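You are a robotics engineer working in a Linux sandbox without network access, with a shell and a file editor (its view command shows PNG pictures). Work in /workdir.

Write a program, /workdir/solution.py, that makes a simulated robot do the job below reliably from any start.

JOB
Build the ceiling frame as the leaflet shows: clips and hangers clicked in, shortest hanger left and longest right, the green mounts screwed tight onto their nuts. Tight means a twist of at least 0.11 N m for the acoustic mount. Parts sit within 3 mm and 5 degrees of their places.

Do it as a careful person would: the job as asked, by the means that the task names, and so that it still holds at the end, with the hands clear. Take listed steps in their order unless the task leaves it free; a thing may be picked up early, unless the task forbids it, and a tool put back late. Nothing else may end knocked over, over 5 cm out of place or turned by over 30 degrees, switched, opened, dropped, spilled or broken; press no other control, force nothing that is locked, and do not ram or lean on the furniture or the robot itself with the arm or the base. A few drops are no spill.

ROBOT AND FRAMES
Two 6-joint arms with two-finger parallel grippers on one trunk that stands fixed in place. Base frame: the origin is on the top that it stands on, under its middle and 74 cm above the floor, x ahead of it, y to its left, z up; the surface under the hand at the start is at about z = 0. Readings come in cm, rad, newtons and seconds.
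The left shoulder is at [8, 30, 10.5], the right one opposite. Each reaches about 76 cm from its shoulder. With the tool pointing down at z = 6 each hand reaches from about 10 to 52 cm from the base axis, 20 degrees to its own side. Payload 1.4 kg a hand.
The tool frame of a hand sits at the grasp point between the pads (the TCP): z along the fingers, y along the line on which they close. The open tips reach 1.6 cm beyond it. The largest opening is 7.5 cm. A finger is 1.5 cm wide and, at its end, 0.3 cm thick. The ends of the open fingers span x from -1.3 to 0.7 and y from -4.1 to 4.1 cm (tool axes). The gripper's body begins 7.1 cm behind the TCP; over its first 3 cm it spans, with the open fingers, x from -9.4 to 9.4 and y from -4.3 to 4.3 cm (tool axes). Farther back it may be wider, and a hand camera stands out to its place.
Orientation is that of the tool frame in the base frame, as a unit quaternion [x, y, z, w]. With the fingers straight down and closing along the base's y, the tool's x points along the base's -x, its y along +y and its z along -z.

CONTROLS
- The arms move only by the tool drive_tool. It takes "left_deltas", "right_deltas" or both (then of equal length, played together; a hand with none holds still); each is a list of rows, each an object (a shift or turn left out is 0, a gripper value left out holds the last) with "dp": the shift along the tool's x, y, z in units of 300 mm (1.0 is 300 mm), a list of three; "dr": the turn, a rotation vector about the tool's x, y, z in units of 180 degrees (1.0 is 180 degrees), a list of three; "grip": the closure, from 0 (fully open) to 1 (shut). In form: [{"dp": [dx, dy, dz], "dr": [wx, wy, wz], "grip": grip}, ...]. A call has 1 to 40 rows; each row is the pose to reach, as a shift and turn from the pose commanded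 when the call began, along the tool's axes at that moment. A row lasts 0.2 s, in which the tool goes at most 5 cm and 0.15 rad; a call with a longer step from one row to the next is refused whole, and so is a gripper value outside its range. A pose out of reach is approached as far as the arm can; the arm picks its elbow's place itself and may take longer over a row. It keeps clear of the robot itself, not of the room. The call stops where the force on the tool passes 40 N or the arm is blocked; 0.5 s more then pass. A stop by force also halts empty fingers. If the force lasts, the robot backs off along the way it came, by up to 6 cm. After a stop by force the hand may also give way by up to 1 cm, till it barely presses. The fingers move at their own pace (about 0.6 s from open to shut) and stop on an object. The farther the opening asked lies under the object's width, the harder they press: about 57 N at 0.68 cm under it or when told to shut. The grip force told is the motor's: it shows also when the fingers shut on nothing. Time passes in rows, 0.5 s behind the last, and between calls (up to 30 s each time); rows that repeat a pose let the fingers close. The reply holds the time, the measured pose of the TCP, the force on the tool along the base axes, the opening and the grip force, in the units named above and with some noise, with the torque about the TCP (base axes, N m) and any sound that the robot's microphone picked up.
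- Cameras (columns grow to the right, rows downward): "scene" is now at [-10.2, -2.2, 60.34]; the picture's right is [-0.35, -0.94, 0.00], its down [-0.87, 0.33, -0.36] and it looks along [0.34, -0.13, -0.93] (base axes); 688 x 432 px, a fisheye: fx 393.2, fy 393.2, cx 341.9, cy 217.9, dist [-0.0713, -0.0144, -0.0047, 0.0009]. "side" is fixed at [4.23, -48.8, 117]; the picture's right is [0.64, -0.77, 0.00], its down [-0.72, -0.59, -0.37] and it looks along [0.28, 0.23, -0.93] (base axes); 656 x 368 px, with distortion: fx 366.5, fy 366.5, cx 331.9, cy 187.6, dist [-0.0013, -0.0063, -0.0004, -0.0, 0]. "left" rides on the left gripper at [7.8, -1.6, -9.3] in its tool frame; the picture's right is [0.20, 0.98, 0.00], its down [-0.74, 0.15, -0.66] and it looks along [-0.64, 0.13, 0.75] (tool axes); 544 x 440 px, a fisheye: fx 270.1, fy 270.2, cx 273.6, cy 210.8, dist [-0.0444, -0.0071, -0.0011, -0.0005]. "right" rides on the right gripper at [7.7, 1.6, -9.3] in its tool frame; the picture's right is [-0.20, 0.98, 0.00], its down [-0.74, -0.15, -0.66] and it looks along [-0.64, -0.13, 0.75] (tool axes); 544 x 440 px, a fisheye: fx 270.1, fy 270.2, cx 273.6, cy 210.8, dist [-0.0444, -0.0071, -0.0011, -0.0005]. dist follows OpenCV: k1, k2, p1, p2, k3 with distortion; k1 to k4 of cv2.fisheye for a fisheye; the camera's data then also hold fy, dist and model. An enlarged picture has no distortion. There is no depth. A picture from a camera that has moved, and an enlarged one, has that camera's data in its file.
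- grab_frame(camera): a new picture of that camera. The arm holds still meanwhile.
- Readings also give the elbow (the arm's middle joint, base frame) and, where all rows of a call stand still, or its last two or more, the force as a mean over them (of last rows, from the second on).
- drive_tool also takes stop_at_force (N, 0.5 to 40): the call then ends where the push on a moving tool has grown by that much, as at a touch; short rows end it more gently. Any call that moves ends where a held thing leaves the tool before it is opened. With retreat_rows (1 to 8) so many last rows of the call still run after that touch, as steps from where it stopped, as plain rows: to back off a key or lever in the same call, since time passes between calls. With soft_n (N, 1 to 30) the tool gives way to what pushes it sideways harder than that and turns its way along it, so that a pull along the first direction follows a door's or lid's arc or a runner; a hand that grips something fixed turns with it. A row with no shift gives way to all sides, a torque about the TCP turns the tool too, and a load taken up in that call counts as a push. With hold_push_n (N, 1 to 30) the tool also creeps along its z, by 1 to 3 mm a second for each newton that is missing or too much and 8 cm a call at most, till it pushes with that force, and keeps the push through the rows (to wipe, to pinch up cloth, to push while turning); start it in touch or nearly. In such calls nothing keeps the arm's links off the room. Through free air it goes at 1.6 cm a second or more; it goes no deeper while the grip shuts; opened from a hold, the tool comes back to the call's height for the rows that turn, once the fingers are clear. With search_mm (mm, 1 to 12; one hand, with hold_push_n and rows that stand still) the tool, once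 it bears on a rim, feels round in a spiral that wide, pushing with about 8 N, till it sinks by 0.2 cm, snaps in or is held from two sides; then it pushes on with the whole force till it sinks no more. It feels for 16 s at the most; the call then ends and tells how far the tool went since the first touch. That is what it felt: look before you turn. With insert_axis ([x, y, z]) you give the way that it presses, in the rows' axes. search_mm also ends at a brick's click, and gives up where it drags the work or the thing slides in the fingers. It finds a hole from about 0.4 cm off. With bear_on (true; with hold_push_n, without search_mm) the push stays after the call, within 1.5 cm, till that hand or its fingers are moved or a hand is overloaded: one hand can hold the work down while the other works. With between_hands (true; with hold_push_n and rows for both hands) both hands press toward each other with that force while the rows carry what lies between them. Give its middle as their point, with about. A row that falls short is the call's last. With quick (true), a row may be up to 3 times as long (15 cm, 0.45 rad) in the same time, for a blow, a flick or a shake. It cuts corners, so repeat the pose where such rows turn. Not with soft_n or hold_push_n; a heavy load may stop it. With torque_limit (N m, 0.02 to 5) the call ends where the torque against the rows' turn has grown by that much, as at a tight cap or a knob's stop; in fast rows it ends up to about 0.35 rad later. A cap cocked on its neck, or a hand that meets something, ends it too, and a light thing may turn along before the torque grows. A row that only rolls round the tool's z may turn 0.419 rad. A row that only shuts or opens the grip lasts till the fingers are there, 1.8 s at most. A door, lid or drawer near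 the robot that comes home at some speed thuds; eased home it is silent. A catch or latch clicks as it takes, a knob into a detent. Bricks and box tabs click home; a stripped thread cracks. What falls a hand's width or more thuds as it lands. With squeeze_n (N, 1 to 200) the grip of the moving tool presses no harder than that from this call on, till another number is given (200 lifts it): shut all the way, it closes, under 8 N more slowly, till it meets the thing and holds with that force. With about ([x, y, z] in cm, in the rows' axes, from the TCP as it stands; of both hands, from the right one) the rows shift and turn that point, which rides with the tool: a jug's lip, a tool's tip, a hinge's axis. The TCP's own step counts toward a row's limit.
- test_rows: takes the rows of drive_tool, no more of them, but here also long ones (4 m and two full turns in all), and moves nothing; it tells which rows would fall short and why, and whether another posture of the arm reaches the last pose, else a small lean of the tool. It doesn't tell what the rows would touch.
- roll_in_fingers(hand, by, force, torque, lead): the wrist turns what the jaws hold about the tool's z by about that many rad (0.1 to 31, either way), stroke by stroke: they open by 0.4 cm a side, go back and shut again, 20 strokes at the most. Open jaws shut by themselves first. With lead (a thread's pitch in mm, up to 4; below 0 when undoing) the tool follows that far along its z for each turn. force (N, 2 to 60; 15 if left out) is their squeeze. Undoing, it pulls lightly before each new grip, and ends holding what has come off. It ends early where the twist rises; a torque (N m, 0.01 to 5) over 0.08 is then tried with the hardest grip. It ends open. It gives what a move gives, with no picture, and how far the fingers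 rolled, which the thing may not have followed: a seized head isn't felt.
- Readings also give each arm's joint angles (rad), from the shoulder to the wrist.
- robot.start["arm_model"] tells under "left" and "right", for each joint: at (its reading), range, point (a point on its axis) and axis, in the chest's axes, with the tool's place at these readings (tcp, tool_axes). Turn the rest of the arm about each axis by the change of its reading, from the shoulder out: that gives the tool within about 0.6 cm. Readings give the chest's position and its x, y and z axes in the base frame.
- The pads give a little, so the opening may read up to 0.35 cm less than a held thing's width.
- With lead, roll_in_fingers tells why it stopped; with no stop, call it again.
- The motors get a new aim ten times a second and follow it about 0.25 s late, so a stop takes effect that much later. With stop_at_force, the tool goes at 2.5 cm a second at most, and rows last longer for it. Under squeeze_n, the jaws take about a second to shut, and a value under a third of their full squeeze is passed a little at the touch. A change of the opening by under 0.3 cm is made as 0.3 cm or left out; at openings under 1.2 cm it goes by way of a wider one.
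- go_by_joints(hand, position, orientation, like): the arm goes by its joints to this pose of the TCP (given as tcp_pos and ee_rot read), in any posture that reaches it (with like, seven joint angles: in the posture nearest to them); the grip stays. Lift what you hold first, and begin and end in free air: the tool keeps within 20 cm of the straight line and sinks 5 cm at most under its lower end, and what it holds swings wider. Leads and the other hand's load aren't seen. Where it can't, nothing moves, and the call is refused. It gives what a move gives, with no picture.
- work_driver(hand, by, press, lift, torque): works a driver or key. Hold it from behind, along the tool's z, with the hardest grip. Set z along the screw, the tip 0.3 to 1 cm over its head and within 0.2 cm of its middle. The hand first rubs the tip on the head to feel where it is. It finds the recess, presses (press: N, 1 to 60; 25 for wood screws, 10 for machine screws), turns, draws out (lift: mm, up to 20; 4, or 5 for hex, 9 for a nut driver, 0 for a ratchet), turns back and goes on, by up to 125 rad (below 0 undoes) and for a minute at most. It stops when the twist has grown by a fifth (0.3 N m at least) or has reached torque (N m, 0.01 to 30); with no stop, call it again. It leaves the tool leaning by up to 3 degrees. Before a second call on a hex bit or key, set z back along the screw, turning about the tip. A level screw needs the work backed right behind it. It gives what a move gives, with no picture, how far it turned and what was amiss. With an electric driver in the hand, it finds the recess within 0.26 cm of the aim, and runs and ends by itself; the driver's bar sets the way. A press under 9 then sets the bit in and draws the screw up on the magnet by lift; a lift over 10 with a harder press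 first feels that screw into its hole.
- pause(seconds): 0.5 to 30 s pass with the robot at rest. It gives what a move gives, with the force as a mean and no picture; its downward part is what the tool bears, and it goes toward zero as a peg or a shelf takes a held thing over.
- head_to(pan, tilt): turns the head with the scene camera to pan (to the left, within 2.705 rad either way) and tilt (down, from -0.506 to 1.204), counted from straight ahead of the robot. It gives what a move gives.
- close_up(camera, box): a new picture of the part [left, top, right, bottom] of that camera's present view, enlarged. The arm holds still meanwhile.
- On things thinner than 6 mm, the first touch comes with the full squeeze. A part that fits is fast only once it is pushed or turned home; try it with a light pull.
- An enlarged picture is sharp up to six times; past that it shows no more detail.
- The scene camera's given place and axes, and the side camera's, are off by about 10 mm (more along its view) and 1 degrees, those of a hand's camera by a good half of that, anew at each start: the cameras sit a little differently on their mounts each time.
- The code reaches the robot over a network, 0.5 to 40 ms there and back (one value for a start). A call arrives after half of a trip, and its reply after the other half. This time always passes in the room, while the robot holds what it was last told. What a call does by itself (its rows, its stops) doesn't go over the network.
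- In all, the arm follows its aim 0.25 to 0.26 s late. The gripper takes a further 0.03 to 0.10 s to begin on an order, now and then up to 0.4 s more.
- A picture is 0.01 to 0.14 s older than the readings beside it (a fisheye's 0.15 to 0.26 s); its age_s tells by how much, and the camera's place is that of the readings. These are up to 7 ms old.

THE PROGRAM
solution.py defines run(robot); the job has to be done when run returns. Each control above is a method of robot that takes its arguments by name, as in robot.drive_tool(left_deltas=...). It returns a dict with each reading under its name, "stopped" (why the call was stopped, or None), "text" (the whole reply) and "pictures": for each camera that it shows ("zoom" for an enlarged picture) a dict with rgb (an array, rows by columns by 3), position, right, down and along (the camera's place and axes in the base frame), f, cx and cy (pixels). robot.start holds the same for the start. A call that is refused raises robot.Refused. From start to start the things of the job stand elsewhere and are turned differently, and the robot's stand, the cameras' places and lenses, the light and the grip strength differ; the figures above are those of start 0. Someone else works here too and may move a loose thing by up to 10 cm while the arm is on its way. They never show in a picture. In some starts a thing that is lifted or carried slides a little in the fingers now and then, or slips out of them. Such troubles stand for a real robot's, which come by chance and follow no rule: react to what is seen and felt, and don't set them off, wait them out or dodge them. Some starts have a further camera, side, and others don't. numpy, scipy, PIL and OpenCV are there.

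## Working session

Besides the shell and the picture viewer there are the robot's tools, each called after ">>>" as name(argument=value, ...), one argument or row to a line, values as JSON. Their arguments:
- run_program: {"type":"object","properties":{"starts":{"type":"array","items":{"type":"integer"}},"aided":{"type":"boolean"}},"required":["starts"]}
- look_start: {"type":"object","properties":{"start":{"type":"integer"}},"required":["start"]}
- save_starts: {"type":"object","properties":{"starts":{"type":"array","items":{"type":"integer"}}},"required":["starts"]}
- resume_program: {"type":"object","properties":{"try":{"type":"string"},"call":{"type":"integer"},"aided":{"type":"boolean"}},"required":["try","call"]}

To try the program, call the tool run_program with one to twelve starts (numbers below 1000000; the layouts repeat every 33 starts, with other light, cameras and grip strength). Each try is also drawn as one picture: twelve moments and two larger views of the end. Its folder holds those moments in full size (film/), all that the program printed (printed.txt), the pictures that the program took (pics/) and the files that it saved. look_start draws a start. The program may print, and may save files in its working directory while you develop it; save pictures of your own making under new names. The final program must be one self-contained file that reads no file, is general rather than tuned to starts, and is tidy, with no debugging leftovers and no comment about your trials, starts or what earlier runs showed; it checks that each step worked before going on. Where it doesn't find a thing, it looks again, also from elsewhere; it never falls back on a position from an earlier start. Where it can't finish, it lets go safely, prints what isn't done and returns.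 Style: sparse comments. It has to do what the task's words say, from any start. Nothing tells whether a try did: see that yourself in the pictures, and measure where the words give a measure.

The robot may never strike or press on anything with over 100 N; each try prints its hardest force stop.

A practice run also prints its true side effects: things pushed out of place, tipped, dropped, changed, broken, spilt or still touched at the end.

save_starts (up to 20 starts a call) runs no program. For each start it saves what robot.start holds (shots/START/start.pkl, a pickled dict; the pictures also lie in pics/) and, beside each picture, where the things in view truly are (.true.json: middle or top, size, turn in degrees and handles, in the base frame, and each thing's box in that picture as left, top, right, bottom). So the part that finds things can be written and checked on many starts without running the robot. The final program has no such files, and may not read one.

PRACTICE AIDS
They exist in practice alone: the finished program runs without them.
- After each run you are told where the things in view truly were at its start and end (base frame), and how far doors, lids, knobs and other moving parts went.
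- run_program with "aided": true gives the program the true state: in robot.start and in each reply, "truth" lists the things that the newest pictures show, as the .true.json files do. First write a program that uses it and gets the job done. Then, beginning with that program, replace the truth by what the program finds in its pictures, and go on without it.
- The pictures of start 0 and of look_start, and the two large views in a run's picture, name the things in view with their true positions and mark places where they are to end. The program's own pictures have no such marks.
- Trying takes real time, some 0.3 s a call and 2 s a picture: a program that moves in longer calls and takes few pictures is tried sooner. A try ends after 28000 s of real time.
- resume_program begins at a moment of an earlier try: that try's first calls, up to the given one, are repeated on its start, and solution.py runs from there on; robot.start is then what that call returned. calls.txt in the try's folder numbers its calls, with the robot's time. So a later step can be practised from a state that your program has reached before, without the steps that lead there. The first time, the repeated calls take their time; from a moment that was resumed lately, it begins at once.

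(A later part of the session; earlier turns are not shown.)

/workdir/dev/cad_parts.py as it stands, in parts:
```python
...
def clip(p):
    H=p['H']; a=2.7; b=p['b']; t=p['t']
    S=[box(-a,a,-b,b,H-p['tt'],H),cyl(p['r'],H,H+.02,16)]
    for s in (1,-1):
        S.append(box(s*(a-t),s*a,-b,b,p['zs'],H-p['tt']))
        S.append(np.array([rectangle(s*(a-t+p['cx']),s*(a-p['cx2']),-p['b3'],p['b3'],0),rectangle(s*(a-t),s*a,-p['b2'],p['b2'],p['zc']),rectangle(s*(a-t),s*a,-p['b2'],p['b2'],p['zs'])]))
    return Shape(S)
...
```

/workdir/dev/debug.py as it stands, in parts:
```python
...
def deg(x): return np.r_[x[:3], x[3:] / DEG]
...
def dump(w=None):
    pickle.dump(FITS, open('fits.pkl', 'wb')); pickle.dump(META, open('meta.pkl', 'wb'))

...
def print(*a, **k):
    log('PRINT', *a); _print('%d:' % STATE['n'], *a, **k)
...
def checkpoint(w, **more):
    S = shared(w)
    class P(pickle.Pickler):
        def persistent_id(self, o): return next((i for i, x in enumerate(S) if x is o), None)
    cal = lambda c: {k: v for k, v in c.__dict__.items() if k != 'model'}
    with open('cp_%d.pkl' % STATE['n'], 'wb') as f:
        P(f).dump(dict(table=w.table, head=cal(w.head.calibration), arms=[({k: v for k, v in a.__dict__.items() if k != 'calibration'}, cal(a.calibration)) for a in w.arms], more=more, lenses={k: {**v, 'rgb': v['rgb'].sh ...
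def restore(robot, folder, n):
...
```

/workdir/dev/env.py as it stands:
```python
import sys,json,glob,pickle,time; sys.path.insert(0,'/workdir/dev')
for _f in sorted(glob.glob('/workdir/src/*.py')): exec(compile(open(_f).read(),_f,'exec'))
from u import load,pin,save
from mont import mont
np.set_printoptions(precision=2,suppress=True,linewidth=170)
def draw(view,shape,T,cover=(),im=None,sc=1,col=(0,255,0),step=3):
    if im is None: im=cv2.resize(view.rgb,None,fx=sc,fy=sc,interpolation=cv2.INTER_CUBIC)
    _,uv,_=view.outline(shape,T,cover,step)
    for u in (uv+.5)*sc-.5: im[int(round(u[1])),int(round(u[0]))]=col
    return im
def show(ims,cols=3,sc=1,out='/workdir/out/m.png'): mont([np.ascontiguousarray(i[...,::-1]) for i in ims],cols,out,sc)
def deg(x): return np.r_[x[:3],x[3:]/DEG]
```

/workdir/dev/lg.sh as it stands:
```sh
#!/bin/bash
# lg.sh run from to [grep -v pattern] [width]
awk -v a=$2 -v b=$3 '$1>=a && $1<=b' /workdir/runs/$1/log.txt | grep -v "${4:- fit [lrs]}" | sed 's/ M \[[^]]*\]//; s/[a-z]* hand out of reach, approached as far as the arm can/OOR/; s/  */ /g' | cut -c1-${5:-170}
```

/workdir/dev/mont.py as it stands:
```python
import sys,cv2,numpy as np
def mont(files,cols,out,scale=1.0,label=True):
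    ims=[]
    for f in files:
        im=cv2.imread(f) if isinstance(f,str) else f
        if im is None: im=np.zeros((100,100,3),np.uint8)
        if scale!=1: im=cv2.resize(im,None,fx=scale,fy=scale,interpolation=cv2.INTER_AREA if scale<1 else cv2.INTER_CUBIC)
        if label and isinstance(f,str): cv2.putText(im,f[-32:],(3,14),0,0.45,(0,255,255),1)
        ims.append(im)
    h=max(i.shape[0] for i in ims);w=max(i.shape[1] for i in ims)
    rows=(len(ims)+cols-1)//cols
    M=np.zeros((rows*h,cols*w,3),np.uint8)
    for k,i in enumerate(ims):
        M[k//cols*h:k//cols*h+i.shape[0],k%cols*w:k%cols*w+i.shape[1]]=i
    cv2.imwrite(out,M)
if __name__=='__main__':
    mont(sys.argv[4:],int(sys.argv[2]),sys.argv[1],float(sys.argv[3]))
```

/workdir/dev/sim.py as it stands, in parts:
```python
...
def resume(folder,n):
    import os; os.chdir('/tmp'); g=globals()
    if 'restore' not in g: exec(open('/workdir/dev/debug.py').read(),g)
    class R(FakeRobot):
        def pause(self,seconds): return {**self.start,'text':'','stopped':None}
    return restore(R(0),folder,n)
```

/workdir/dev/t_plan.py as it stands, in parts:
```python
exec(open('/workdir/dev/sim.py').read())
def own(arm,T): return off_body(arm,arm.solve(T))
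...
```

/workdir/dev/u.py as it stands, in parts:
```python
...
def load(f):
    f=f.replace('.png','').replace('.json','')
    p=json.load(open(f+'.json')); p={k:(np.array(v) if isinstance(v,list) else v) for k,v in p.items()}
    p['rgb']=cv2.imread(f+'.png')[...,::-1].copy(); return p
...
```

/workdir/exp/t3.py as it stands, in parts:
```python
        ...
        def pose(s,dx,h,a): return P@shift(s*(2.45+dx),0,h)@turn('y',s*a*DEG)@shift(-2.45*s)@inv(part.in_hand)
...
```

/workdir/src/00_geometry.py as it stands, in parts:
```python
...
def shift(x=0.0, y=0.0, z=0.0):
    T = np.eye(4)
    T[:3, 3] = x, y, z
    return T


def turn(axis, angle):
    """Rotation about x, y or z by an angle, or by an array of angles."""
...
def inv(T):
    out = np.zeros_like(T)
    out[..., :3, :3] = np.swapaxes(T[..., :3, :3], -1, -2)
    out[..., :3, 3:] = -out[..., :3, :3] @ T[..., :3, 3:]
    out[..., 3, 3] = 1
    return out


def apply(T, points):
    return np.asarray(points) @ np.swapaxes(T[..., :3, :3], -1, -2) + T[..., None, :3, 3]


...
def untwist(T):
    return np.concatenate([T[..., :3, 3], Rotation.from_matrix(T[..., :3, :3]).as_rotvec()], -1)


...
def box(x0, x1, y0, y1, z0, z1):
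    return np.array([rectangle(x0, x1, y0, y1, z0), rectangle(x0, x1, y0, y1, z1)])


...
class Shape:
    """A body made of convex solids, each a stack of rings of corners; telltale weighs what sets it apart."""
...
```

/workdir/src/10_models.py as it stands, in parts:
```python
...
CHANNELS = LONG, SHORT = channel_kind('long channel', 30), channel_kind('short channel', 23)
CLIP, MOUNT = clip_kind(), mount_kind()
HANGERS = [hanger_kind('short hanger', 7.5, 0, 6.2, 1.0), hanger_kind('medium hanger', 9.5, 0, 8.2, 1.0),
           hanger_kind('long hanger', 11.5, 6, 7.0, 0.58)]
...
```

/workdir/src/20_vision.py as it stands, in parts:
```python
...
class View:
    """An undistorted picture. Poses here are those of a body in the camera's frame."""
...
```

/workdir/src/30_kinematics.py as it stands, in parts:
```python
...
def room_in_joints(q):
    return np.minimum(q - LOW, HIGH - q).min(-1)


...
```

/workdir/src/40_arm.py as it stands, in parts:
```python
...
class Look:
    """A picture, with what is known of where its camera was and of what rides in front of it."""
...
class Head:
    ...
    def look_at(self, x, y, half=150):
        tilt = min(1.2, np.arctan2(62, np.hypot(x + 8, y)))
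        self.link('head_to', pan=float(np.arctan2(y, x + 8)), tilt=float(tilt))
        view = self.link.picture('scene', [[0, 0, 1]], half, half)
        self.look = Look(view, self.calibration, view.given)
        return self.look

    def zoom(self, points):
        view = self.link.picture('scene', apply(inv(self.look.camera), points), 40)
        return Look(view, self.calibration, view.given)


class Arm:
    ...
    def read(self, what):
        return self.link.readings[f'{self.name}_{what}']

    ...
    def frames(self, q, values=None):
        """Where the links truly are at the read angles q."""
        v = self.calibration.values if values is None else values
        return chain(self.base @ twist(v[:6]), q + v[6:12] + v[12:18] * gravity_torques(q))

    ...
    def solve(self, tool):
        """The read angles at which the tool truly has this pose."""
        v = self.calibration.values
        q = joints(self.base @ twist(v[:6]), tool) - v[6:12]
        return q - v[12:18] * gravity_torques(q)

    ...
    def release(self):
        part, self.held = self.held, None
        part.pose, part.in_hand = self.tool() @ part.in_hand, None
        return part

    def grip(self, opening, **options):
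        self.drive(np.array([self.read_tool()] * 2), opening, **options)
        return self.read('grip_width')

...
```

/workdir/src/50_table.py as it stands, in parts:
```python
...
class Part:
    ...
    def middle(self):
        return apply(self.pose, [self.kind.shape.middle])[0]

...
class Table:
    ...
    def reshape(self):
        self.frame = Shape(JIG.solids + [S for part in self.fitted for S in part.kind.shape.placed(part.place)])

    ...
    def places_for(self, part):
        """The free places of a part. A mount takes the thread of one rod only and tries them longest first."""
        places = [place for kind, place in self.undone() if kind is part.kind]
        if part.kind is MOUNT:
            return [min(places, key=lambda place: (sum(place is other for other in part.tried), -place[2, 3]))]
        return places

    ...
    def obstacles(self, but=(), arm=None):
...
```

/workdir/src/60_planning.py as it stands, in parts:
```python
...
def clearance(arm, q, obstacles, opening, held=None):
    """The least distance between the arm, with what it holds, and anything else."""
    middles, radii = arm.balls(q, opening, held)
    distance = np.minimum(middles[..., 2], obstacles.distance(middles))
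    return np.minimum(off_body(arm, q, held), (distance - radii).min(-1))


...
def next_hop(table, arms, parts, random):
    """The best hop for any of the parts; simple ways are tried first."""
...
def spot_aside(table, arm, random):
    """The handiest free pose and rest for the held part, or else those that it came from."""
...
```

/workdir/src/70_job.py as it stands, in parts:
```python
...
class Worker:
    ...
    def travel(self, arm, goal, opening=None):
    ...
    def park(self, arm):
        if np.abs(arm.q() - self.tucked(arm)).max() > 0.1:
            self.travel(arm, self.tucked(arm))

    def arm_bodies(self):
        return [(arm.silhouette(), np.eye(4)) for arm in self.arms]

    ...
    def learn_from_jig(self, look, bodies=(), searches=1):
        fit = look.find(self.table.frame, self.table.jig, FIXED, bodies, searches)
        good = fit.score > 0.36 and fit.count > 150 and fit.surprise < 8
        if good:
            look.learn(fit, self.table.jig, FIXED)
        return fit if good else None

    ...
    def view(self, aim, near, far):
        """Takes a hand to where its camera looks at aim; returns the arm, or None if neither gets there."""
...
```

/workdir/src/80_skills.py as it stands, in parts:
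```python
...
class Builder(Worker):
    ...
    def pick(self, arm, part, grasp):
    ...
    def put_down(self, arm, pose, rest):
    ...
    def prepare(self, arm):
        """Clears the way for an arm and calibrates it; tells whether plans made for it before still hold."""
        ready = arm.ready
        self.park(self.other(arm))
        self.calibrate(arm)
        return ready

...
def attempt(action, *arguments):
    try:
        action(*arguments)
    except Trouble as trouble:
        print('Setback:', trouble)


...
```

```bash
cd /workdir && ls runs | tail -20; df -h /workdir | tail -1; nproc; free -g | head -2; dev/lg.sh 042_start49 540 720 ' fit [lrs]\| \. drive' 190 | head -90
```

```text
038_start5
038_start6
038_start7
038_start9
039_start41
040_start41
040_start6
041_start7
042_start37
042_start43
042_start48
042_start49
042_start50
042_start53
042_start54
042_start55
042_start57
042_start58
042_start74
042_start79
/dev/vda        252G   11G   71G  13% /
2
               total        used        free      shared  buff/cache   available
Mem:               3           0           2           0           1           3
 540 801.6 DOWN True [-0.12 -0.02 0.02]
 543 805.5 HOP clip left [21. -0.2 1.5] lean 6 to [42.9 34.7 5.1] lean 6 w 5.4 PLACE cost 2.8
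 544 809.1 > pick left clip 
 556 825.4 HOP clip left [20.9 -0.6 1.5] lean 6 to [42.9 34.7 5.1] lean 6 w 5.4 PLACE cost 2.7
 557 827.8 ! trouble in fit the clip is gone
 557 827.8 PRINT Setback: the clip is gone
 558 828.8 > survey 
 558 828.8 > search_by_hand 
 564 831.7 > search_by_hand 
 568 839.8 > search_by_hand 
 573 843.4 > search_by_head 
 625 884.9 > search_by_hand 
 628 892.3 > search_by_hand 
 631 897.9 > search_by_hand 
 640 913.5 > search_by_hand 
 643 916.9 > search_by_hand 
 647 919.6 > search_by_hand 
 649 925.8 > search_by_hand 
 654 932.8 > search_by_hand 
 658 936.9 > search_by_hand 
 664 950.0 > search_by_hand 
 669 958.5 > search_by_hand 
 673 966.0 > search_by_hand 
 681 979.8 KNOWN mmo(57,55) mmo(45,50) mmo(49,71) lha(14,73) ccl(11,-2) ccl(60,-2) sha(34,80) mha(31,71) ccl(44,35) missing []
 682 981.2 HOP clip left [44.5 34.9 6. ] lean 8 to [42.9 24.2 5.1] lean 6 w 5.4 PLACE cost 2.9
 682 981.2 > pick left clip 
 684 985.6 ! trouble in pick the clip is gone
 684 985.6 PRINT Setback: the clip is gone
 689 992.5 > survey 
 689 992.5 > search_by_hand 
 695 994.4 > search_by_hand 
 701 1001.3 > search_by_hand 
 705 1009.5 > search_by_head 
```

```bash
cd /workdir && dev/lg.sh 042_start55 1120 1360 ' fit [lrs]\| \. drive' 190 | head -90; ls runs/042_start55 | grep -v '^p[0-9]\|cp_'
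```

```text
1120 1680.0 MOUNT right 0.60 [ 0.01 -0.1 0.06] eye [ -0.72 -10.95 12.01]
1121 1684.0 HOP mount right [ 34.8 -16.6 15. ] lean 24 to [34.3 4.2 13. ] lean 24 w 3.8 PLACE cost 3.6
1121 1684.0 > pick right mount 
1131 1696.4 HOP mount right [ 34.7 -16.5 14.9] lean 24 to [34.3 4.2 13. ] lean 24 w 3.8 PLACE cost 3.2
1132 1697.8 ! trouble in fit the mount is gone
1132 1697.8 PRINT Setback: the mount is gone
1137 1704.4 > survey 
1137 1704.4 > search_by_hand 
1153 1706.4 > search_by_hand 
1168 1732.0 > search_by_hand 
1176 1745.2 > search_by_head 
1210 1775.6 > search_by_hand 
1224 1779.7 > search_by_hand 
1231 1798.6 > search_by_hand 
1238 1812.8 KNOWN mmo(58,28) mmo(24,4) missing []
1239 1814.2 HOP mount right [24. 4.5 6.4] lean 6 to [ 26.8 -49.7 2.9] lean 16 w 3.8 spot cost 11.0
1240 1818.7 > pick right mount 
1242 1823.5 ! trouble in pick the mount is gone
1242 1823.5 PRINT Setback: the mount is gone
1248 1835.2 > survey 
1248 1835.2 > search_by_hand 
1254 1837.0 > search_by_hand 
1256 1844.6 > search_by_hand 
1267 1862.2 > search_by_head 
1307 1897.9 > search_by_hand 
1316 1911.1 > search_by_hand 
1323 1921.4 > search_by_hand 
1330 1932.3 > search_by_hand 
1333 1939.9 > search_by_hand 
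1344 1941.8 > search_by_hand 
1350 1962.6 KNOWN mmo(58,28) mmo(27,-6) missing []
1351 1964.0 HOP none
1354 1974.6 PRINT Setback: no way is found to bring the mount to its place
1355 1976.0 HOP none
1357 1982.1 PRINT Setback: no way is found to bring the mount to its place
1358 1983.4 HOP none
1360 1988.9 PRINT Setback: no way is found to bring the mount to its place
calls.txt
film
film.png
fits.pkl
log.txt
meta.pkl
pics
printed.txt
solution.py
```

View /workdir/runs/042_start49/film.png

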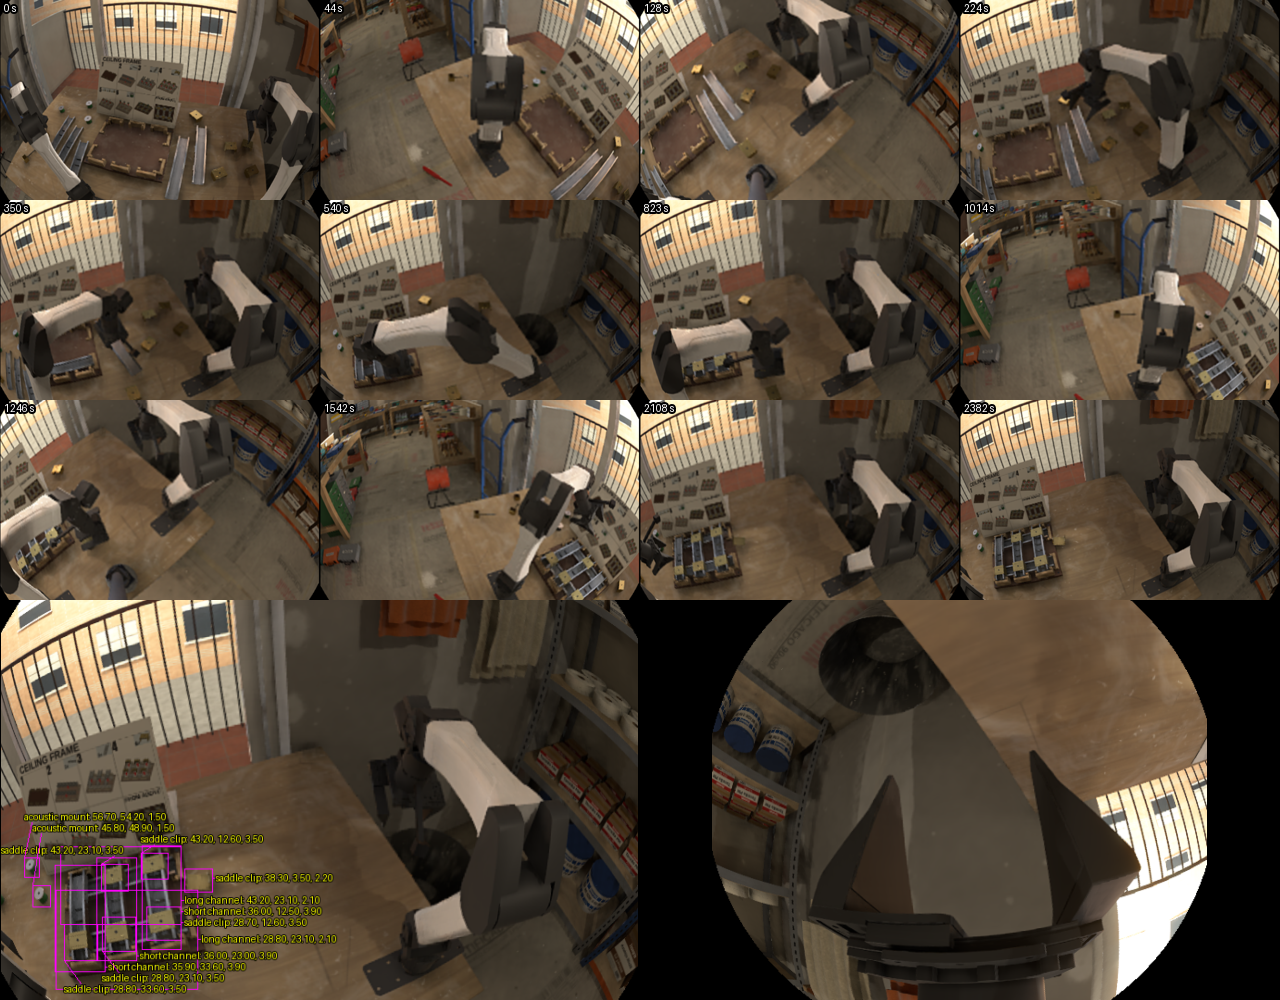

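View /workdir/runs/042_start55/film.png

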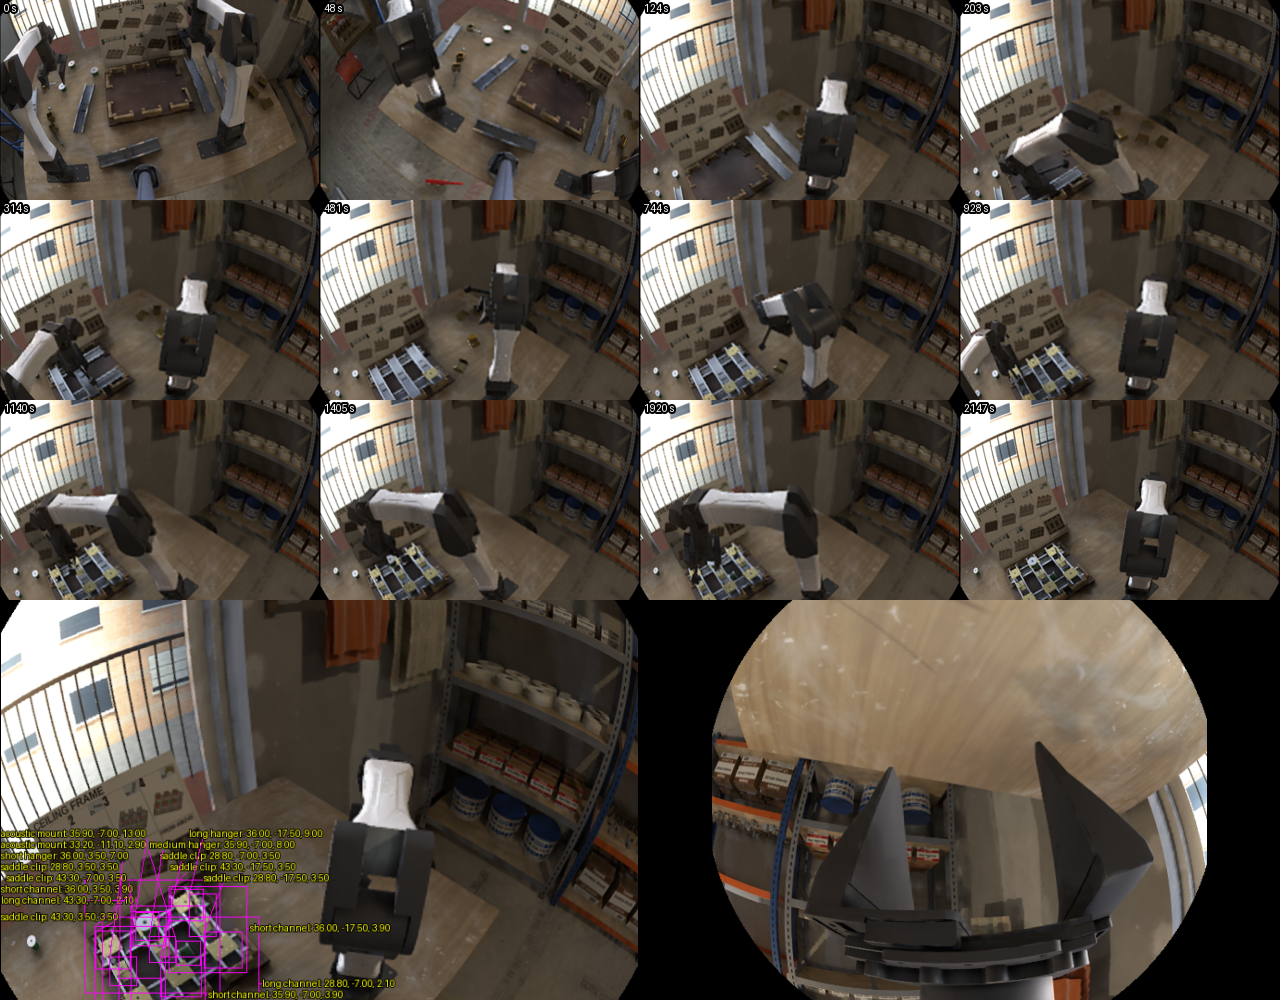

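```bash
cd /workdir && for d in runs/0[34]*; do if grep -q "exp\|inject" $d/printed.txt 2>/dev/null; then :; fi; grep -H -i "left the\|leaves\|slipped\|thud" $d/log.txt 2>/dev/null | sed 's/ M \[[^]]*\]//; s/ F \[[^]]*\]//; s/  */ /g; s/runs.//; s/.log.txt//' | cut -c1-190; done | grep -v "^038" | head -50; cat exp/drop.py exp/which.py
```

```text
033_start0: 913 1275.2 . drive r 15 [55.72 -1.59 19.33] w 0.0 44.2 stopped in row 5 (right hand): the held thing left the tool; the commanded pose is now the measured one
042_start49: 373 576.4 . drive r 5 [ 28.76 -16.07 6.51] w 1.34 0.0 stopped in row 5 (right hand): the held thing left the tool; the commanded pose is now the measured one
042_start49: 557 827.8 . drive l 17 [34.68 7.15 9.94] w 0.0 39.3 stopped in row 7 (left hand): the held thing left the tool; the commanded pose is now the measured one
042_start55: 318 453.0 . drive r 17 [ 35.46 -20.18 10.59] w 0.0 37.6 stopped in row 13 (right hand): the held thing left the tool; the commanded pose is now the measured one
042_start55: 337 477.6 . drive r 5 [ 32.52 -48.92 6.53] w 0.0 28.1 stopped in row 5 (right hand): the held thing left the tool; the commanded pose is now the measured one
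042_start55: 917 1302.6 . drive l 6 [45.71 31.18 6.69] w 0.0 37.6 stopped in row 5 (left hand): the held thing left the tool; the commanded pose is now the measured one
042_start55:1132 1697.8 . drive r 8 [38.18 -4.95 21.31] w 0.0 42.2 heard: thud | stopped in row 5 (right hand): the held thing left the tool; the commanded pose is now the measured one
042_start74: 662 989.4 . drive l 40 [ 42.32 -14.13 18.79] w 0.0 42.2 heard: thud | stopped in row 35 (left hand): the held thing left the tool; the commanded pose is now the measured one
042_start74: 758 1148.6 . drive r 28 [26.22 -6.57 11.56] w 0.0 43.8 stopped in row 23 (right hand): the held thing left the tool; the commanded pose is now the measured one
042_start79: 591 815.5 . drive l 6 [42.81 28.57 5.28] w 0.0 39.4 stopped in row 6 (left hand): the held thing left the tool; the commanded pose is now the measured one
# practice only: lets a held part fall, to exercise the recovery
import json as _json, os as _os
DROP = {'on': False, 'rng': np.random.default_rng(int(time.time() * 1000) % 100000), 'done': {}}
def layout_of(robot):
    c = np.array([t['centre'][:2] for t in robot.start['truth'][:5]])
    return int(np.argmin([np.abs(np.array([t['centre'][:2] for t in _json.load(open('/workdir/shots/%d/pics/000_scene.true.json' % s))['things'][:5]]) - c).sum() for s in range(33)]))
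_drive = Arm.drive
def drive(self, poses, opening=None, origin=None, **options):
    if DROP['on'] and self.held and opening is None and origin is None and not options:
        who = sys._getframe(1).f_code.co_name; name = self.held.kind.family[0].name
        chance = {'follow': 0.3, 'go': 0.03}.get(who, 0) * {'long channel': 0.6, 'clip': 0.6}.get(name, 1) / (1 + 3 * DROP['done'].get(name, 0))
        if DROP['rng'].random() < chance:
            DROP['done'][name] = DROP['done'].get(name, 0) + 1
            _drive(self, poses[:DROP['rng'].integers(1, len(poses) + 1)][:40])
            print('INJECTED drop of', self.held.kind.name, 'in', who, 'at jig', apply(inv(DROP['w'].table.jig), [self.tool()[:3, 3]])[0].round(0))
            held, self.held = self.held, None
            self.grip(7.5); self.link('pause', seconds=1.0); self.held = held
            return _drive(self, np.array([self.read_tool()] * 2), 0)
    return _drive(self, poses, opening, origin, **options)
Arm.drive = drive
_refind = Builder.refind
def refind(self, part):
    log('REFIND', part.kind.name, part.middle().round(1))
    _refind(self, part)
    log('TRUTH', [(t['centre'], t['yaw'], t['tilt']) for t in STATE['truth'] or [] if part.kind.name.split()[-1] in t['name']])
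    log('NOW', [(p.middle().round(1).tolist(), None if p.rest is None else [r is p.rest for r in p.kind.all_rests].index(True)) for p in self.table.loose if p.kind in part.kind.family])
Builder.refind = refind
def _run(robot):
    builder = DROP['w'] = Builder(robot)
    DROP['on'] = layout_of(robot) in DROP_LAYOUTS
    attempt(builder.build)
    undone = [kind.name for kind, _ in builder.table.undone()]
    print('Not done: ' + ', '.join(undone) if undone else 'The ceiling frame is built.')
DROP_LAYOUTS = (1, 5, 7, 14)
```

```bash
cd /workdir && cat dev/sim.py dev/refit.py dev/fits.py dev/ed.py; python3 -c "
import cv2,glob
for f in ['runs/042_start49/p575.jpg','runs/042_start49/p683.jpg']:
    import os
    print(f, os.path.exists(f) and cv2.imread(f).shape)
import pickle
m=pickle.load(open('runs/042_start49/meta.pkl','rb'))
for k in list(m)[:6]: print(k, m[k][0], m[k][1])
"; cat shots/0/pics/*scene*.true.json | head -c 900
```

```text
exec(open('/workdir/dev/env.py').read())
class FakeRobot:
    class Refused(Exception): pass
    def __init__(self,s): self.start=pickle.load(open(f'/workdir/shots/{s}/start.pkl','rb'))
NAMES={'long channel':LONG,'short channel':SHORT,'saddle clip':CLIP,'acoustic mount':MOUNT,**{k.name:k for k in HANGERS}}
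def part_of(t):
    k=NAMES[t['name']]; rest=k.rests[0]
    return Part(k,rest,flat(*t['centre'][:2],t['yaw']*DEG)@rest)
def world(s):
    w=Worker(FakeRobot(s)); B=pickle.load(open('/workdir/out/boards.pkl','rb'))[s]
    w.table.jig=flat(36 if B[0,3]>32.5 else 30,B[1,3],heading(B)); w.table.leaflet=w.table.jig@shift(17.2)@turn('y',32*DEG)
    w.table.loose=[part_of(t) for t in json.load(open(f'/workdir/shots/{s}/pics/000_scene.true.json'))['things']]
    for p in w.table.loose: p.vague=False
    for a in w.arms: a.ready=True
    return w
def resume(folder,n):
    import os; os.chdir('/tmp'); g=globals()
    if 'restore' not in g: exec(open('/workdir/dev/debug.py').read(),g)
    class R(FakeRobot):
        def pause(self,seconds): return {**self.start,'text':'','stopped':None}
    return restore(R(0),folder,n)
exec(open('/workdir/dev/env.py').read())
def view_of(d,n):
    M=pickle.load(open(d+'/meta.pkl','rb'))[n]; G=M[2]
    return View(dict(rgb=cv2.imread(d+'/p%d.jpg'%n)[...,::-1].copy(),f=M[0],cx=M[1][0],cy=M[1][1],position=G[:3,3],right=G[:3,0],down=G[:3,1],along=G[:3,2]))
def fits_of(d,n,name=''):
    return [f for f in pickle.load(open(d+'/fits.pkl','rb')) if f[0]==n and name in f[1]]
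def cover_of(f): return [(Shape(c[0]),c[1],c[2]) for c in f[8] or [] if not isinstance(c[0],int)]
exec(open('/workdir/dev/env.py').read())
d=sys.argv[1]; F=pickle.load(open(d+'/fits.pkl','rb')); sc=float(sys.argv[2]); ims=[]
def picfile(n):
    import os
    if os.path.exists(d+'/p%d.jpg'%n): return d+'/p%d.jpg'%n
    calls=[int(l.split()[0]) for l in open(d+'/calls.txt') if 'close_up' in l]
    return sorted(glob.glob(d+'/pics/*zoom.png'))[calls.index(n)]
for a in sys.argv[3:]:
    n=int(a.split(':')[0]); im=cv2.imread(picfile(n))[...,::-1].copy(); im=np.clip((im/255.)**.75*255,0,255).astype('u1'); best={}
    for f in F:
        if f[0]==n and (':' not in a or a.split(':')[1] in f[1]) and f[2]>=best.get(f[1],(0,0,-1))[2]: best[f[1]]=f
    im=cv2.resize(im,None,fx=sc,fy=sc,interpolation=cv2.INTER_AREA if sc<1 else cv2.INTER_CUBIC)
    for i,f in enumerate(best.values()):
        col=[(0,255,0),(255,0,255),(0,255,255),(255,0,0)][i%4]; u=((f[3].astype(float)+.5)*sc).astype(int); im[u[:,1].clip(0,len(im)-1),u[:,0].clip(0,len(im)-1)]=col
        cv2.putText(im,'%s %.2f'%(f[1],f[2]),(3,30+14*i),0,.45,col,1)
    cv2.putText(im,str(n),(3,14),0,.45,(255,255,0),1); ims.append(im)
show(ims,min(len(ims),max(1,1650//ims[0].shape[1])))
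def sub(f,a,b):
    import glob
    f=glob.glob('/workdir/src/%s*.py'%f)[0]
    s=open(f).read(); assert s.count(a)==1,(f,a,s.count(a)); open(f,'w').write(s.replace(a,b))
runs/042_start49/p575.jpg False
runs/042_start49/p683.jpg False
4 517.4 [345.9 345.9]
6 517.4 [345.9 345.9]
9 788.9 [346.3 346.3]
10 1017.2 [-60.1 141.2]
11 2566.5 [ 501.5 1252.6]
12 2566.5 [ 560.  1022.7]
{"time_s": 0.0, "things": [{"name": "long channel", "centre": [33.3, -37.6, 0.9], "size": [30.0, 4.7, 1.8], "yaw": 177.0, "tilt": 0, "foot_top_z": [0.0, 1.8], "box": [385, 33, 444, 137]}, {"name": "long channel", "centre": [24.8, -46.5, 0.9], "size": [30.0, 4.7, 1.8], "yaw": -3.0, "tilt": 0, "foot_top_z": [0.0, 1.8], "box": [435, 53, 522, 169]}, {"name": "short channel", "centre": [30.0, 5.6, 0.9], "size": [23.0, 4.7, 1.8], "yaw": -5.0, "tilt": 0, "foot_top_z": [0.0, 1.8], "box": [202, 107, 249, 218]}, {"name": "short channel", "centre": [33.1, 14.6, 0.9], "size": [23.0, 4.7, 1.8], "yaw": -3.0, "tilt": 0, "foot_top_z": [0.0, 1.8], "box": [158, 112, 203, 221]}, {"name": "short channel", "centre": [25.9, 25.4, 0.9], "size": [23.0, 4.7, 1.8], "yaw": -2.0, "tilt": 0, "foot_top_z": [0.0, 1.8], "box": [123, 158, 158, 275]}, {"name": "saddle clip", "centre": [15.7, -60.3, 1.6], "size": [5.4, 4.
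```

```bash
cd /workdir && cp -r src /tmp/src_bak4 && cat dev/env.py dev/build.py && for r in 49 55 37 74; do echo $r; grep "HOP" runs/042_start$r/log.txt | awk '{print $1,$4,$5}' | awk '{k=$2" "($3=="channel"||$3=="hanger"?$3:""); if(k!=l) printf "%s:%s  ", $1,k; l=k}'; echo; done; ls runs/042_start49/cp_* | sed 's/.*cp_//; s/.pkl//' | sort -n | tr '\n' ' '; cat runs/042_start49/printed.txt | tail -3
```

```text
import sys,json,glob,pickle,time; sys.path.insert(0,'/workdir/dev')
for _f in sorted(glob.glob('/workdir/src/*.py')): exec(compile(open(_f).read(),_f,'exec'))
from u import load,pin,save
from mont import mont
np.set_printoptions(precision=2,suppress=True,linewidth=170)
def draw(view,shape,T,cover=(),im=None,sc=1,col=(0,255,0),step=3):
    if im is None: im=cv2.resize(view.rgb,None,fx=sc,fy=sc,interpolation=cv2.INTER_CUBIC)
    _,uv,_=view.outline(shape,T,cover,step)
    for u in (uv+.5)*sc-.5: im[int(round(u[1])),int(round(u[0]))]=col
    return im
def show(ims,cols=3,sc=1,out='/workdir/out/m.png'): mont([np.ascontiguousarray(i[...,::-1]) for i in ims],cols,out,sc)
def deg(x): return np.r_[x[:3],x[3:]/DEG]
import glob,sys
def source(): return '\n\n'.join(open(f).read() for f in sorted(glob.glob('/workdir/src/*.py')))
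if __name__=='__main__':
    s=source()
    for f in sys.argv[1:]: s+='\n\n'+open(f).read()
    open('/workdir/solution.py','w').write(s); print(len(s.splitlines()),'lines')
49
160:long channel  232:short channel  326:clip   
55
116:long channel  171:short channel  273:clip   661:short hanger  743:medium hanger  825:long hanger  907:mount   1351:none   
37
155:long channel  226:short channel  342:clip   578:short hanger  650:medium hanger  749:long hanger  862:mount   
74
169:long channel  227:short channel  322:clip   653:short hanger  726:medium hanger  799:long hanger  854:mount   
160 169 189 198 209 218 232 241 264 273 293 303 326 336 366 374 380 390 403 414 427 436 462 472 485 495 519 530 543 556 558 682 685 872 882 895 907 929 933 936 1127 1131 1142 1154 1164 1188 1383 1585 935: Setback: the clip is gone
1772: Not done: clip, short hanger, medium hanger, long hanger, mount, mount, mount
real 3837 s, cpu 916 s
```

```bash
cd /workdir && ls runs/042_start55/cp_* | sed 's/.*cp_//; s/.pkl//' | sort -n | tr '\n' ' ' | cut -c1-300; cat > exp/gather.py <<'EOF'
# practice only: drops parts over the jig and saves pictures for offline work
import copy
def pack(look):
    v = look.view
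    return dict(rgb=v.rgb, f=v.f, centre=v.centre, given=v.given, camera=look.camera, cov=look.cov, riders=[(r[0].solids, r[1], r[2]) for r in look.riders])
def park_both(w):
    for a in w.arms: w.park(a)
def truth_now(w, kind):
    return [t for t in STATE['truth'] or [] if kind.name.split()[-1] in t['name']]
def gather(w, parts, rng):
    table = w.table
    for part in parts:
        try:
            park_both(w)
            x, y = table.jig[:2, 3]
            aim = (part.middle()[:2] + (x, y)) / 2
            before = [pack(w.head.look_at(*aim, 200)), pack(w.head.look_at(x, y, 150))]
            old = part.pose.copy(); t0 = truth_now(w, part.kind)
            for _ in range(4):
                places = table.places_for(part)
                hop = next_hop(table, w.arms, [part], w.random)
                if hop is None: break
                if w.prepare(hop.arm): w.pick(hop.arm, part, hop.grasp)
                if hop.arm.held: break
            if hop is None or not hop.arm.held: continue
            arm = hop.arm
            for _ in range(3000):
                at = apply(table.jig, [(rng.uniform(-16, 10), rng.uniform(-19, 19), rng.uniform(8, 20))])[0]
                q = arm.q() + rng.normal(size=6) * (0, 0, 0, 0, 0.1, 0.5)
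                tool = turn('z', np.arctan2(*(at - arm.base[:3, 3])[1::-1]) - q[0]) @ turn('y', rng.normal() * 0.15) @ arm.frames(q)[-1]
                tool[:3, 3] = at
                q = arm.solve(tool)
                if room_in_joints(q) > 0.1 and q[2] > 0.4 and 1.5 < clearance(arm, q, table.obstacles(), 7.5, part) < 7: break
            else:
                w.put_down(arm, *spot_aside(table, arm, w.random)); continue
            w.travel(arm, q)
            arm.release(); arm.grip(7.5); w.link('pause', seconds=2.0)
            fell = part.middle(); table.loose.remove(part)
            part.pose = shift(*fell[:2], 4); 
            park_both(w)
            after = [pack(w.head.look_at(*aim, 200)), pack(w.head.look_at(x, y, 150))]
            t1 = truth_now(w, part.kind)
            new = [t for t in t1 if all(np.linalg.norm(np.subtract(t['centre'], o['centre'])) > 1.5 for o in t0)]
            spot = np.array(min(new, key=lambda t: np.linalg.norm(np.subtract(t['centre'], fell)[:2]))['centre']) if new else np.r_[fell[:2], 3]
            print('dropped', part.kind.name, apply(inv(table.jig), [fell, spot]).round(0).tolist(), [(t['tilt']) for t in new])
            arms = [(b[0].solids) for b in w.arm_bodies()]
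            looks = [pack(w.head.zoom(spot + box(-1, 1, -1, 1, -1, 1).reshape(-1, 3) * (part.kind.shape.radius + 2)))]
            for _ in range(3):
                far = 26 if part.kind in CHANNELS else 18
                a = w.view(spot + rng.normal(size=3), far, far + 10)
                if a:
                    look = a.look(spot + box(-1, 1, -1, 1, -1, 1).reshape(-1, 3) * (part.kind.shape.radius * 0.7 + 2), 90)
                    w.learn_from_jig(look, searches=2); looks.append(pack(look))
            n = STATE['n']; checkpoint(w)
            pickle.dump(dict(kind=part.kind.name, old=old, fell=fell, spot=spot, truth=new, before=before, after=after, looks=looks, arms=arms), open('drop_%d.pkl' % n, 'wb'))
        except Trouble as t:
            print('gather trouble', t)
            for a in w.arms:
                if a.held: attempt(w.put_down, a, *spot_aside(table, a, w.random))
def _run(robot):
    w, _ = restore(robot, '042_start55', 660)
    order = [p for p in w.table.loose if p.kind in HANGERS] + [p for p in w.table.loose if p.kind is MOUNT]
    gather(w, order[::-1], np.random.default_rng(1))
EOF
python3 dev/build.py dev/debug.py exp/gather.py
```

```text
116 126 149 158 171 182 202 212 239 249 273 282 308 317 319 330 338 350 361 389 398 417 427 440 450 469 473 479 491 503 512 524 533 554 575 588 602 611 624 633 661 664 676 691 700 713 722 743 752 769 778 791 801 825 834 847 857 870 880 907 918 924 933 946 956 978 981 990 1013 1070 1081 1093 1104 111
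2106 lines
```

```bash
cd /workdir && sed -i "s/'042_start55', 660/'042_start55', 661/" exp/gather.py && python3 dev/build.py dev/debug.py exp/gather.py
```

```text
2106 lines
```

>>> resume_program(
  try="042_start55",
  call=661,
  aided=true,
)

```text
start 55: the program ran to its end; ended at 1197 s after 178 calls; force stops 0; side effects: none; picture: runs/043_start55/film.png
truly, at the start (base frame, cm): long channel middle [34.7, -29.4, 0.9], turned -2.0 degrees; long channel middle [34.5, -39.0, 0.9], turned -6.0 degrees; short channel middle [10.5, 4.2, 0.9], turned -82.0 degrees; short channel middle [39.4, 49.1, 0.9], turned 10.0 degrees; short channel middle [33.3, 19.8, 0.9], turned 165.0 degrees; saddle clip middle [23.6, -53.1, 1.6], turned 21.0 degrees; saddle clip middle [16.1, -58.4, 1.6], turned -81.0 degrees; saddle clip middle [32.6, -48.4, 1.6], turned -16.0 degrees; saddle clip middle [28.0, -62.5, 1.6], turned 40.0 degrees; saddle clip middle [47.1, -59.2, 1.6], turned 133.0 degrees; saddle clip middle [49.2, -50.6, 1.6], turned -78.0 degrees; short hanger middle [33.9, 37.6, 1.3], turned 18.0 degrees; medium hanger middle [50.4, 40.6, 1.3], turned -97.0 degrees; long hanger middle [22.1, 32.9, 1.0], turned -152.0 degrees; acoustic mount middle [50.9, 14.6, 1.5], turned -110.0 degrees; acoustic mount middle [45.7, 31.1, 1.5], turned -156.0 degrees
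truly, at the end (base frame, cm): long channel middle [28.8, -7.0, 2.1], turned 90.0 degrees; long channel middle [43.2, -6.9, 2.1], turned 90.0 degrees; short channel middle [36.0, -17.5, 3.9], turned -180.0 degrees; short channel middle [36.0, -7.0, 3.9], turned 0.0 degrees; short channel middle [36.0, 3.5, 3.9], turned -180.0 degrees; saddle clip middle [28.7, -17.5, 3.5], turned 90.0 degrees; saddle clip middle [43.2, 3.6, 3.5], turned 89.0 degrees; saddle clip middle [43.2, -6.9, 3.5], turned 90.0 degrees; saddle clip middle [43.2, -17.4, 3.5], turned 90.0 degrees; saddle clip middle [28.8, 3.5, 3.5], turned -91.0 degrees; saddle clip middle [28.8, -7.0, 3.5], turned -90.0 degrees; short hanger middle [15.9, -3.3, 1.6], turned -31.0 degrees; medium hanger middle [41.4, 12.5, 1.3], turned -1.0 degrees; long hanger middle [32.5, 23.0, 1.3], turned -178.0 degrees; acoustic mount middle [18.1, 1.9, 1.5], turned -114.0 degrees; acoustic mount middle [27.2, 2.7, 6.5], turned 169.0 degrees
685: dropped mount [[-2.0, 17.0, 8.0], [-2.0, 17.0, 3.0]] []
714: dropped mount [[-9.0, 10.0, 10.0], [-7.0, 9.0, 6.0]] [0]
742: dropped mount [[-14.0, 5.0, 16.0], [-16.0, 8.0, 2.0]] [180]
772: dropped medium hanger [[8.0, 21.0, 9.0], [7.0, 18.0, 1.0]] [90]
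799: dropped long hanger [[-14.0, 21.0, 9.0], [-2.0, 29.0, 1.0]] [99]
832: dropped short hanger [[-11.0, 11.0, 13.0], [-19.0, 3.0, 2.0]] [94]
real 236 s, cpu 28 s
```

```bash
cd /workdir && cat > dev/drops.py <<'EOF'
exec(open('/workdir/dev/sim.py').read())
import os
def unpack(p):
    G=p['given']; v=View(dict(rgb=p['rgb'],f=p['f'],cx=p['centre'][0],cy=p['centre'][1],position=G[:3,3],right=G[:3,0],down=G[:3,1],along=G[:3,2]))
    l=Look.__new__(Look); l.view=v; l.camera=p['camera']; l.cov=p['cov']; l.riders=[(Shape(r[0]),r[1],r[2]) for r in p['riders']]; return l
def samples(*pats):
    out=[]
    for pat in pats: out+=sorted(glob.glob('/workdir/runs/%s/drop_*.pkl'%pat),key=lambda f:(f.split('/')[3],int(f.split('_')[-1][:-4])))
    return out
KIND={k.name:k for k in [LONG,SHORT,CLIP,MOUNT]+HANGERS}
def sample(f,world=True):
    d=pickle.load(open(f,'rb')); n=int(f.split('_')[-1][:-4]); d['tag']='%s:%d'%(f.split('/')[3].replace('_start','/'),n)
    for k in ('before','after','looks'): d[k]=[unpack(p) for p in d[k]]
    d['kind']=KIND[d['kind']]
    if world: d['w']=resume(f.split('/')[3],n)[0]
    return d
EOF
cat > dev/t_diff.py <<'EOF'
exec(open('/workdir/dev/drops.py').read())
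ims=[]
for f in samples('043*')[:6]:
    d=sample(f,False)
    a,b=d['before'][0].view,d['after'][0].view
    print(d['tag'],deg(untwist(inv(a.given)@b.given)).round(3),np.median(b.log-a.log,(0,1)).round(3),np.std(b.log-a.log).round(3))
    D=np.linalg.norm(b.log-a.log,axis=2)
    ims+=[b.rgb,np.repeat((D*500).clip(0,255).astype('u1')[...,None],3,2)]
show(ims,4,0.6)
EOF
python3 dev/t_diff.py
```

```text
043/55:692 [ 0.01  0.   -0.   -0.04  0.02  0.03] [-0. -0. -0.] 0.096
043/55:721 [-0.01 -0.02 -0.    0.03 -0.03 -0.04] [0. 0. 0.] 0.062
043/55:749 [-0.01 -0.    0.   -0.04 -0.03 -0.03] [0. 0. 0.] 0.078
043/55:779 [ 0.01 -0.01 -0.    0.02  0.04  0.05] [-0. -0. -0.] 0.091
043/55:806 [ 0.01 -0.01 -0.01  0.07  0.03  0.04] [-0. -0. -0.] 0.116
043/55:839 [ 0.01 -0.01  0.    0.01  0.03  0.04] [0. 0. 0.] 0.078
```

View /workdir/out/m.png

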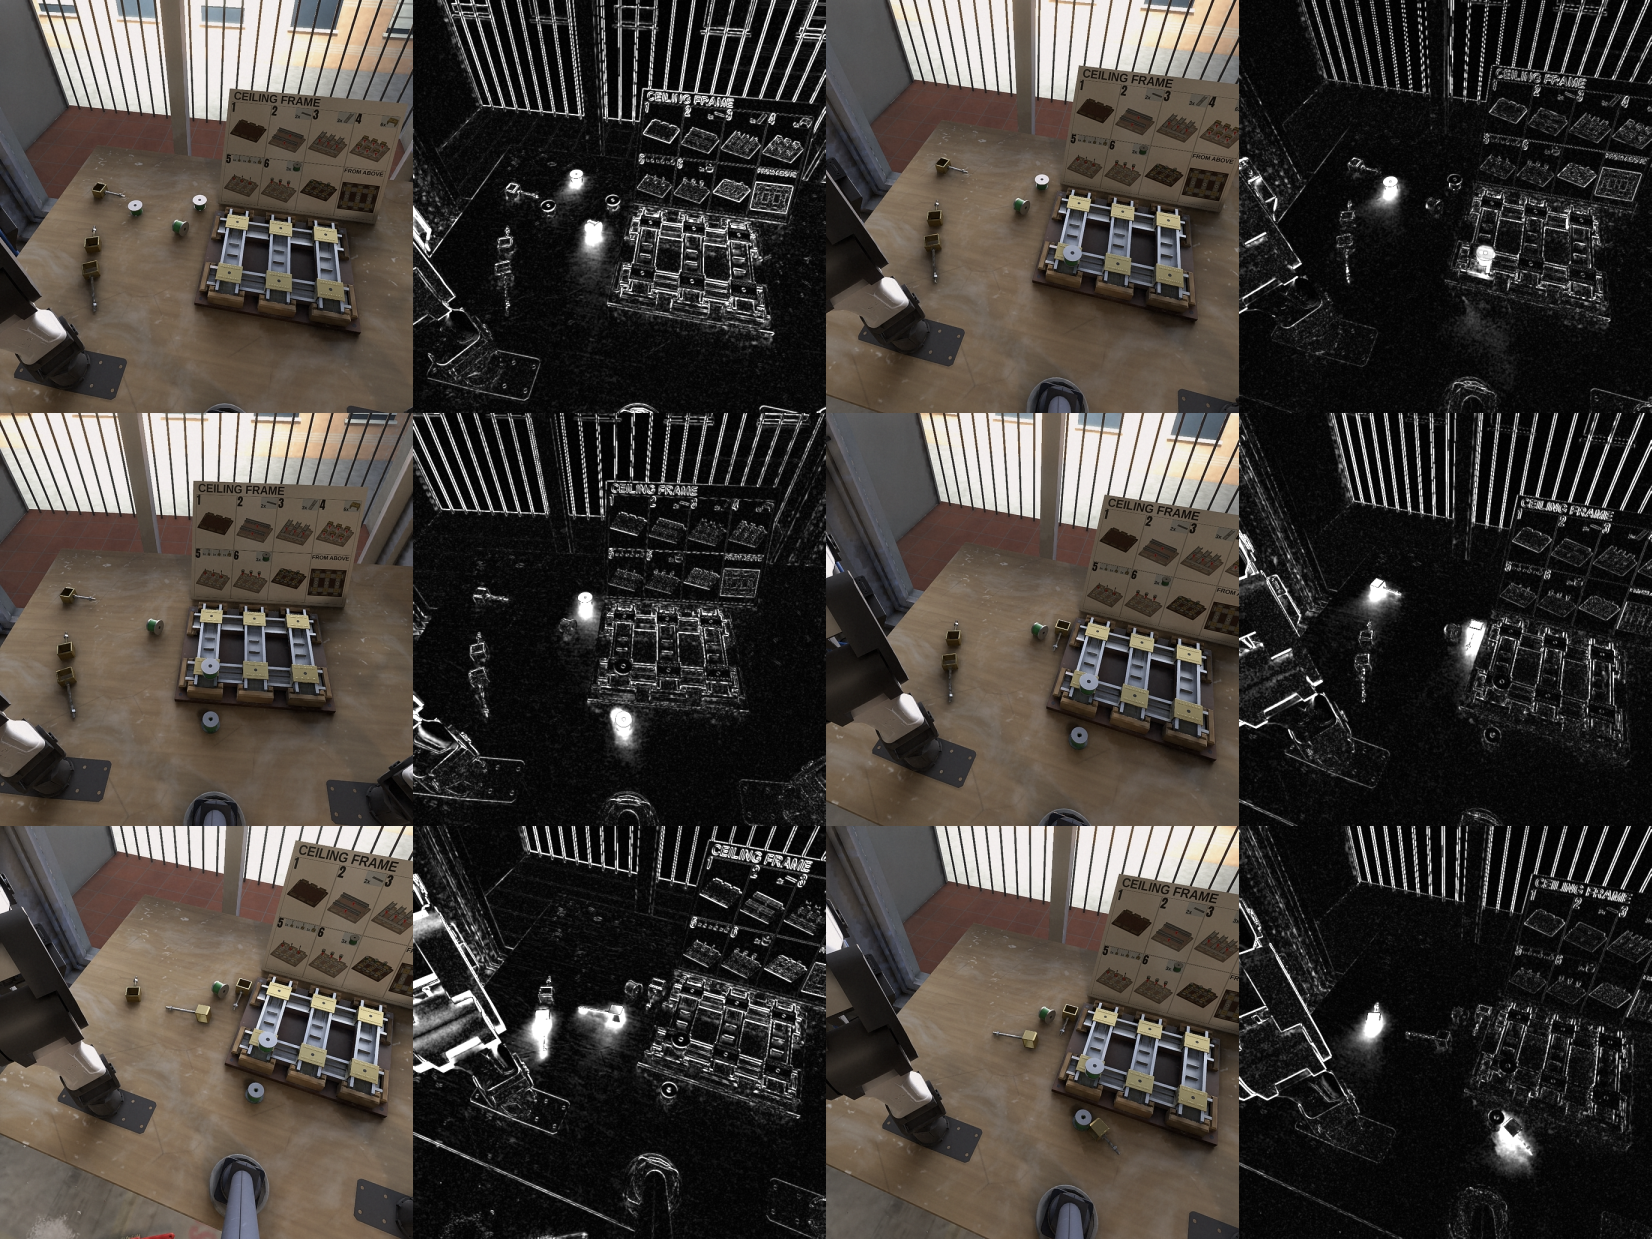

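```bash
cd /workdir && cat > dev/t_looks.py <<'EOF'
exec(open('/workdir/dev/drops.py').read())
ims=[]
for f in samples('043*')[:4]:
    d=sample(f,False); ims+=[l.view.rgb for l in d['looks']]
    print([ (l.view.f.__round__(), l.camera[:3,2].round(2).tolist()) for l in d['looks']])
show(ims,4,0.5)
EOF
python3 dev/t_looks.py
```

```text
[(2337, [0.58, -0.09, -0.81]), (519, [0.2, 0.27, -0.94]), (709, [-0.03, 0.3, -0.95]), (702, [0.21, 0.14, -0.97])]
[(2298, [0.58, -0.09, -0.81]), (496, [0.28, -0.05, -0.96]), (671, [0.29, 0.06, -0.95]), (701, [0.27, 0.14, -0.95])]
[(2265, [0.58, -0.09, -0.81]), (592, [0.31, 0.01, -0.95]), (705, [0.28, -0.14, -0.95]), (626, [0.15, 0.07, -0.99])]
[(1825, [0.58, -0.09, -0.81]), (576, [0.17, 0.2, -0.96]), (578, [0.12, 0.13, -0.98]), (487, [0.12, 0.26, -0.96])]
```

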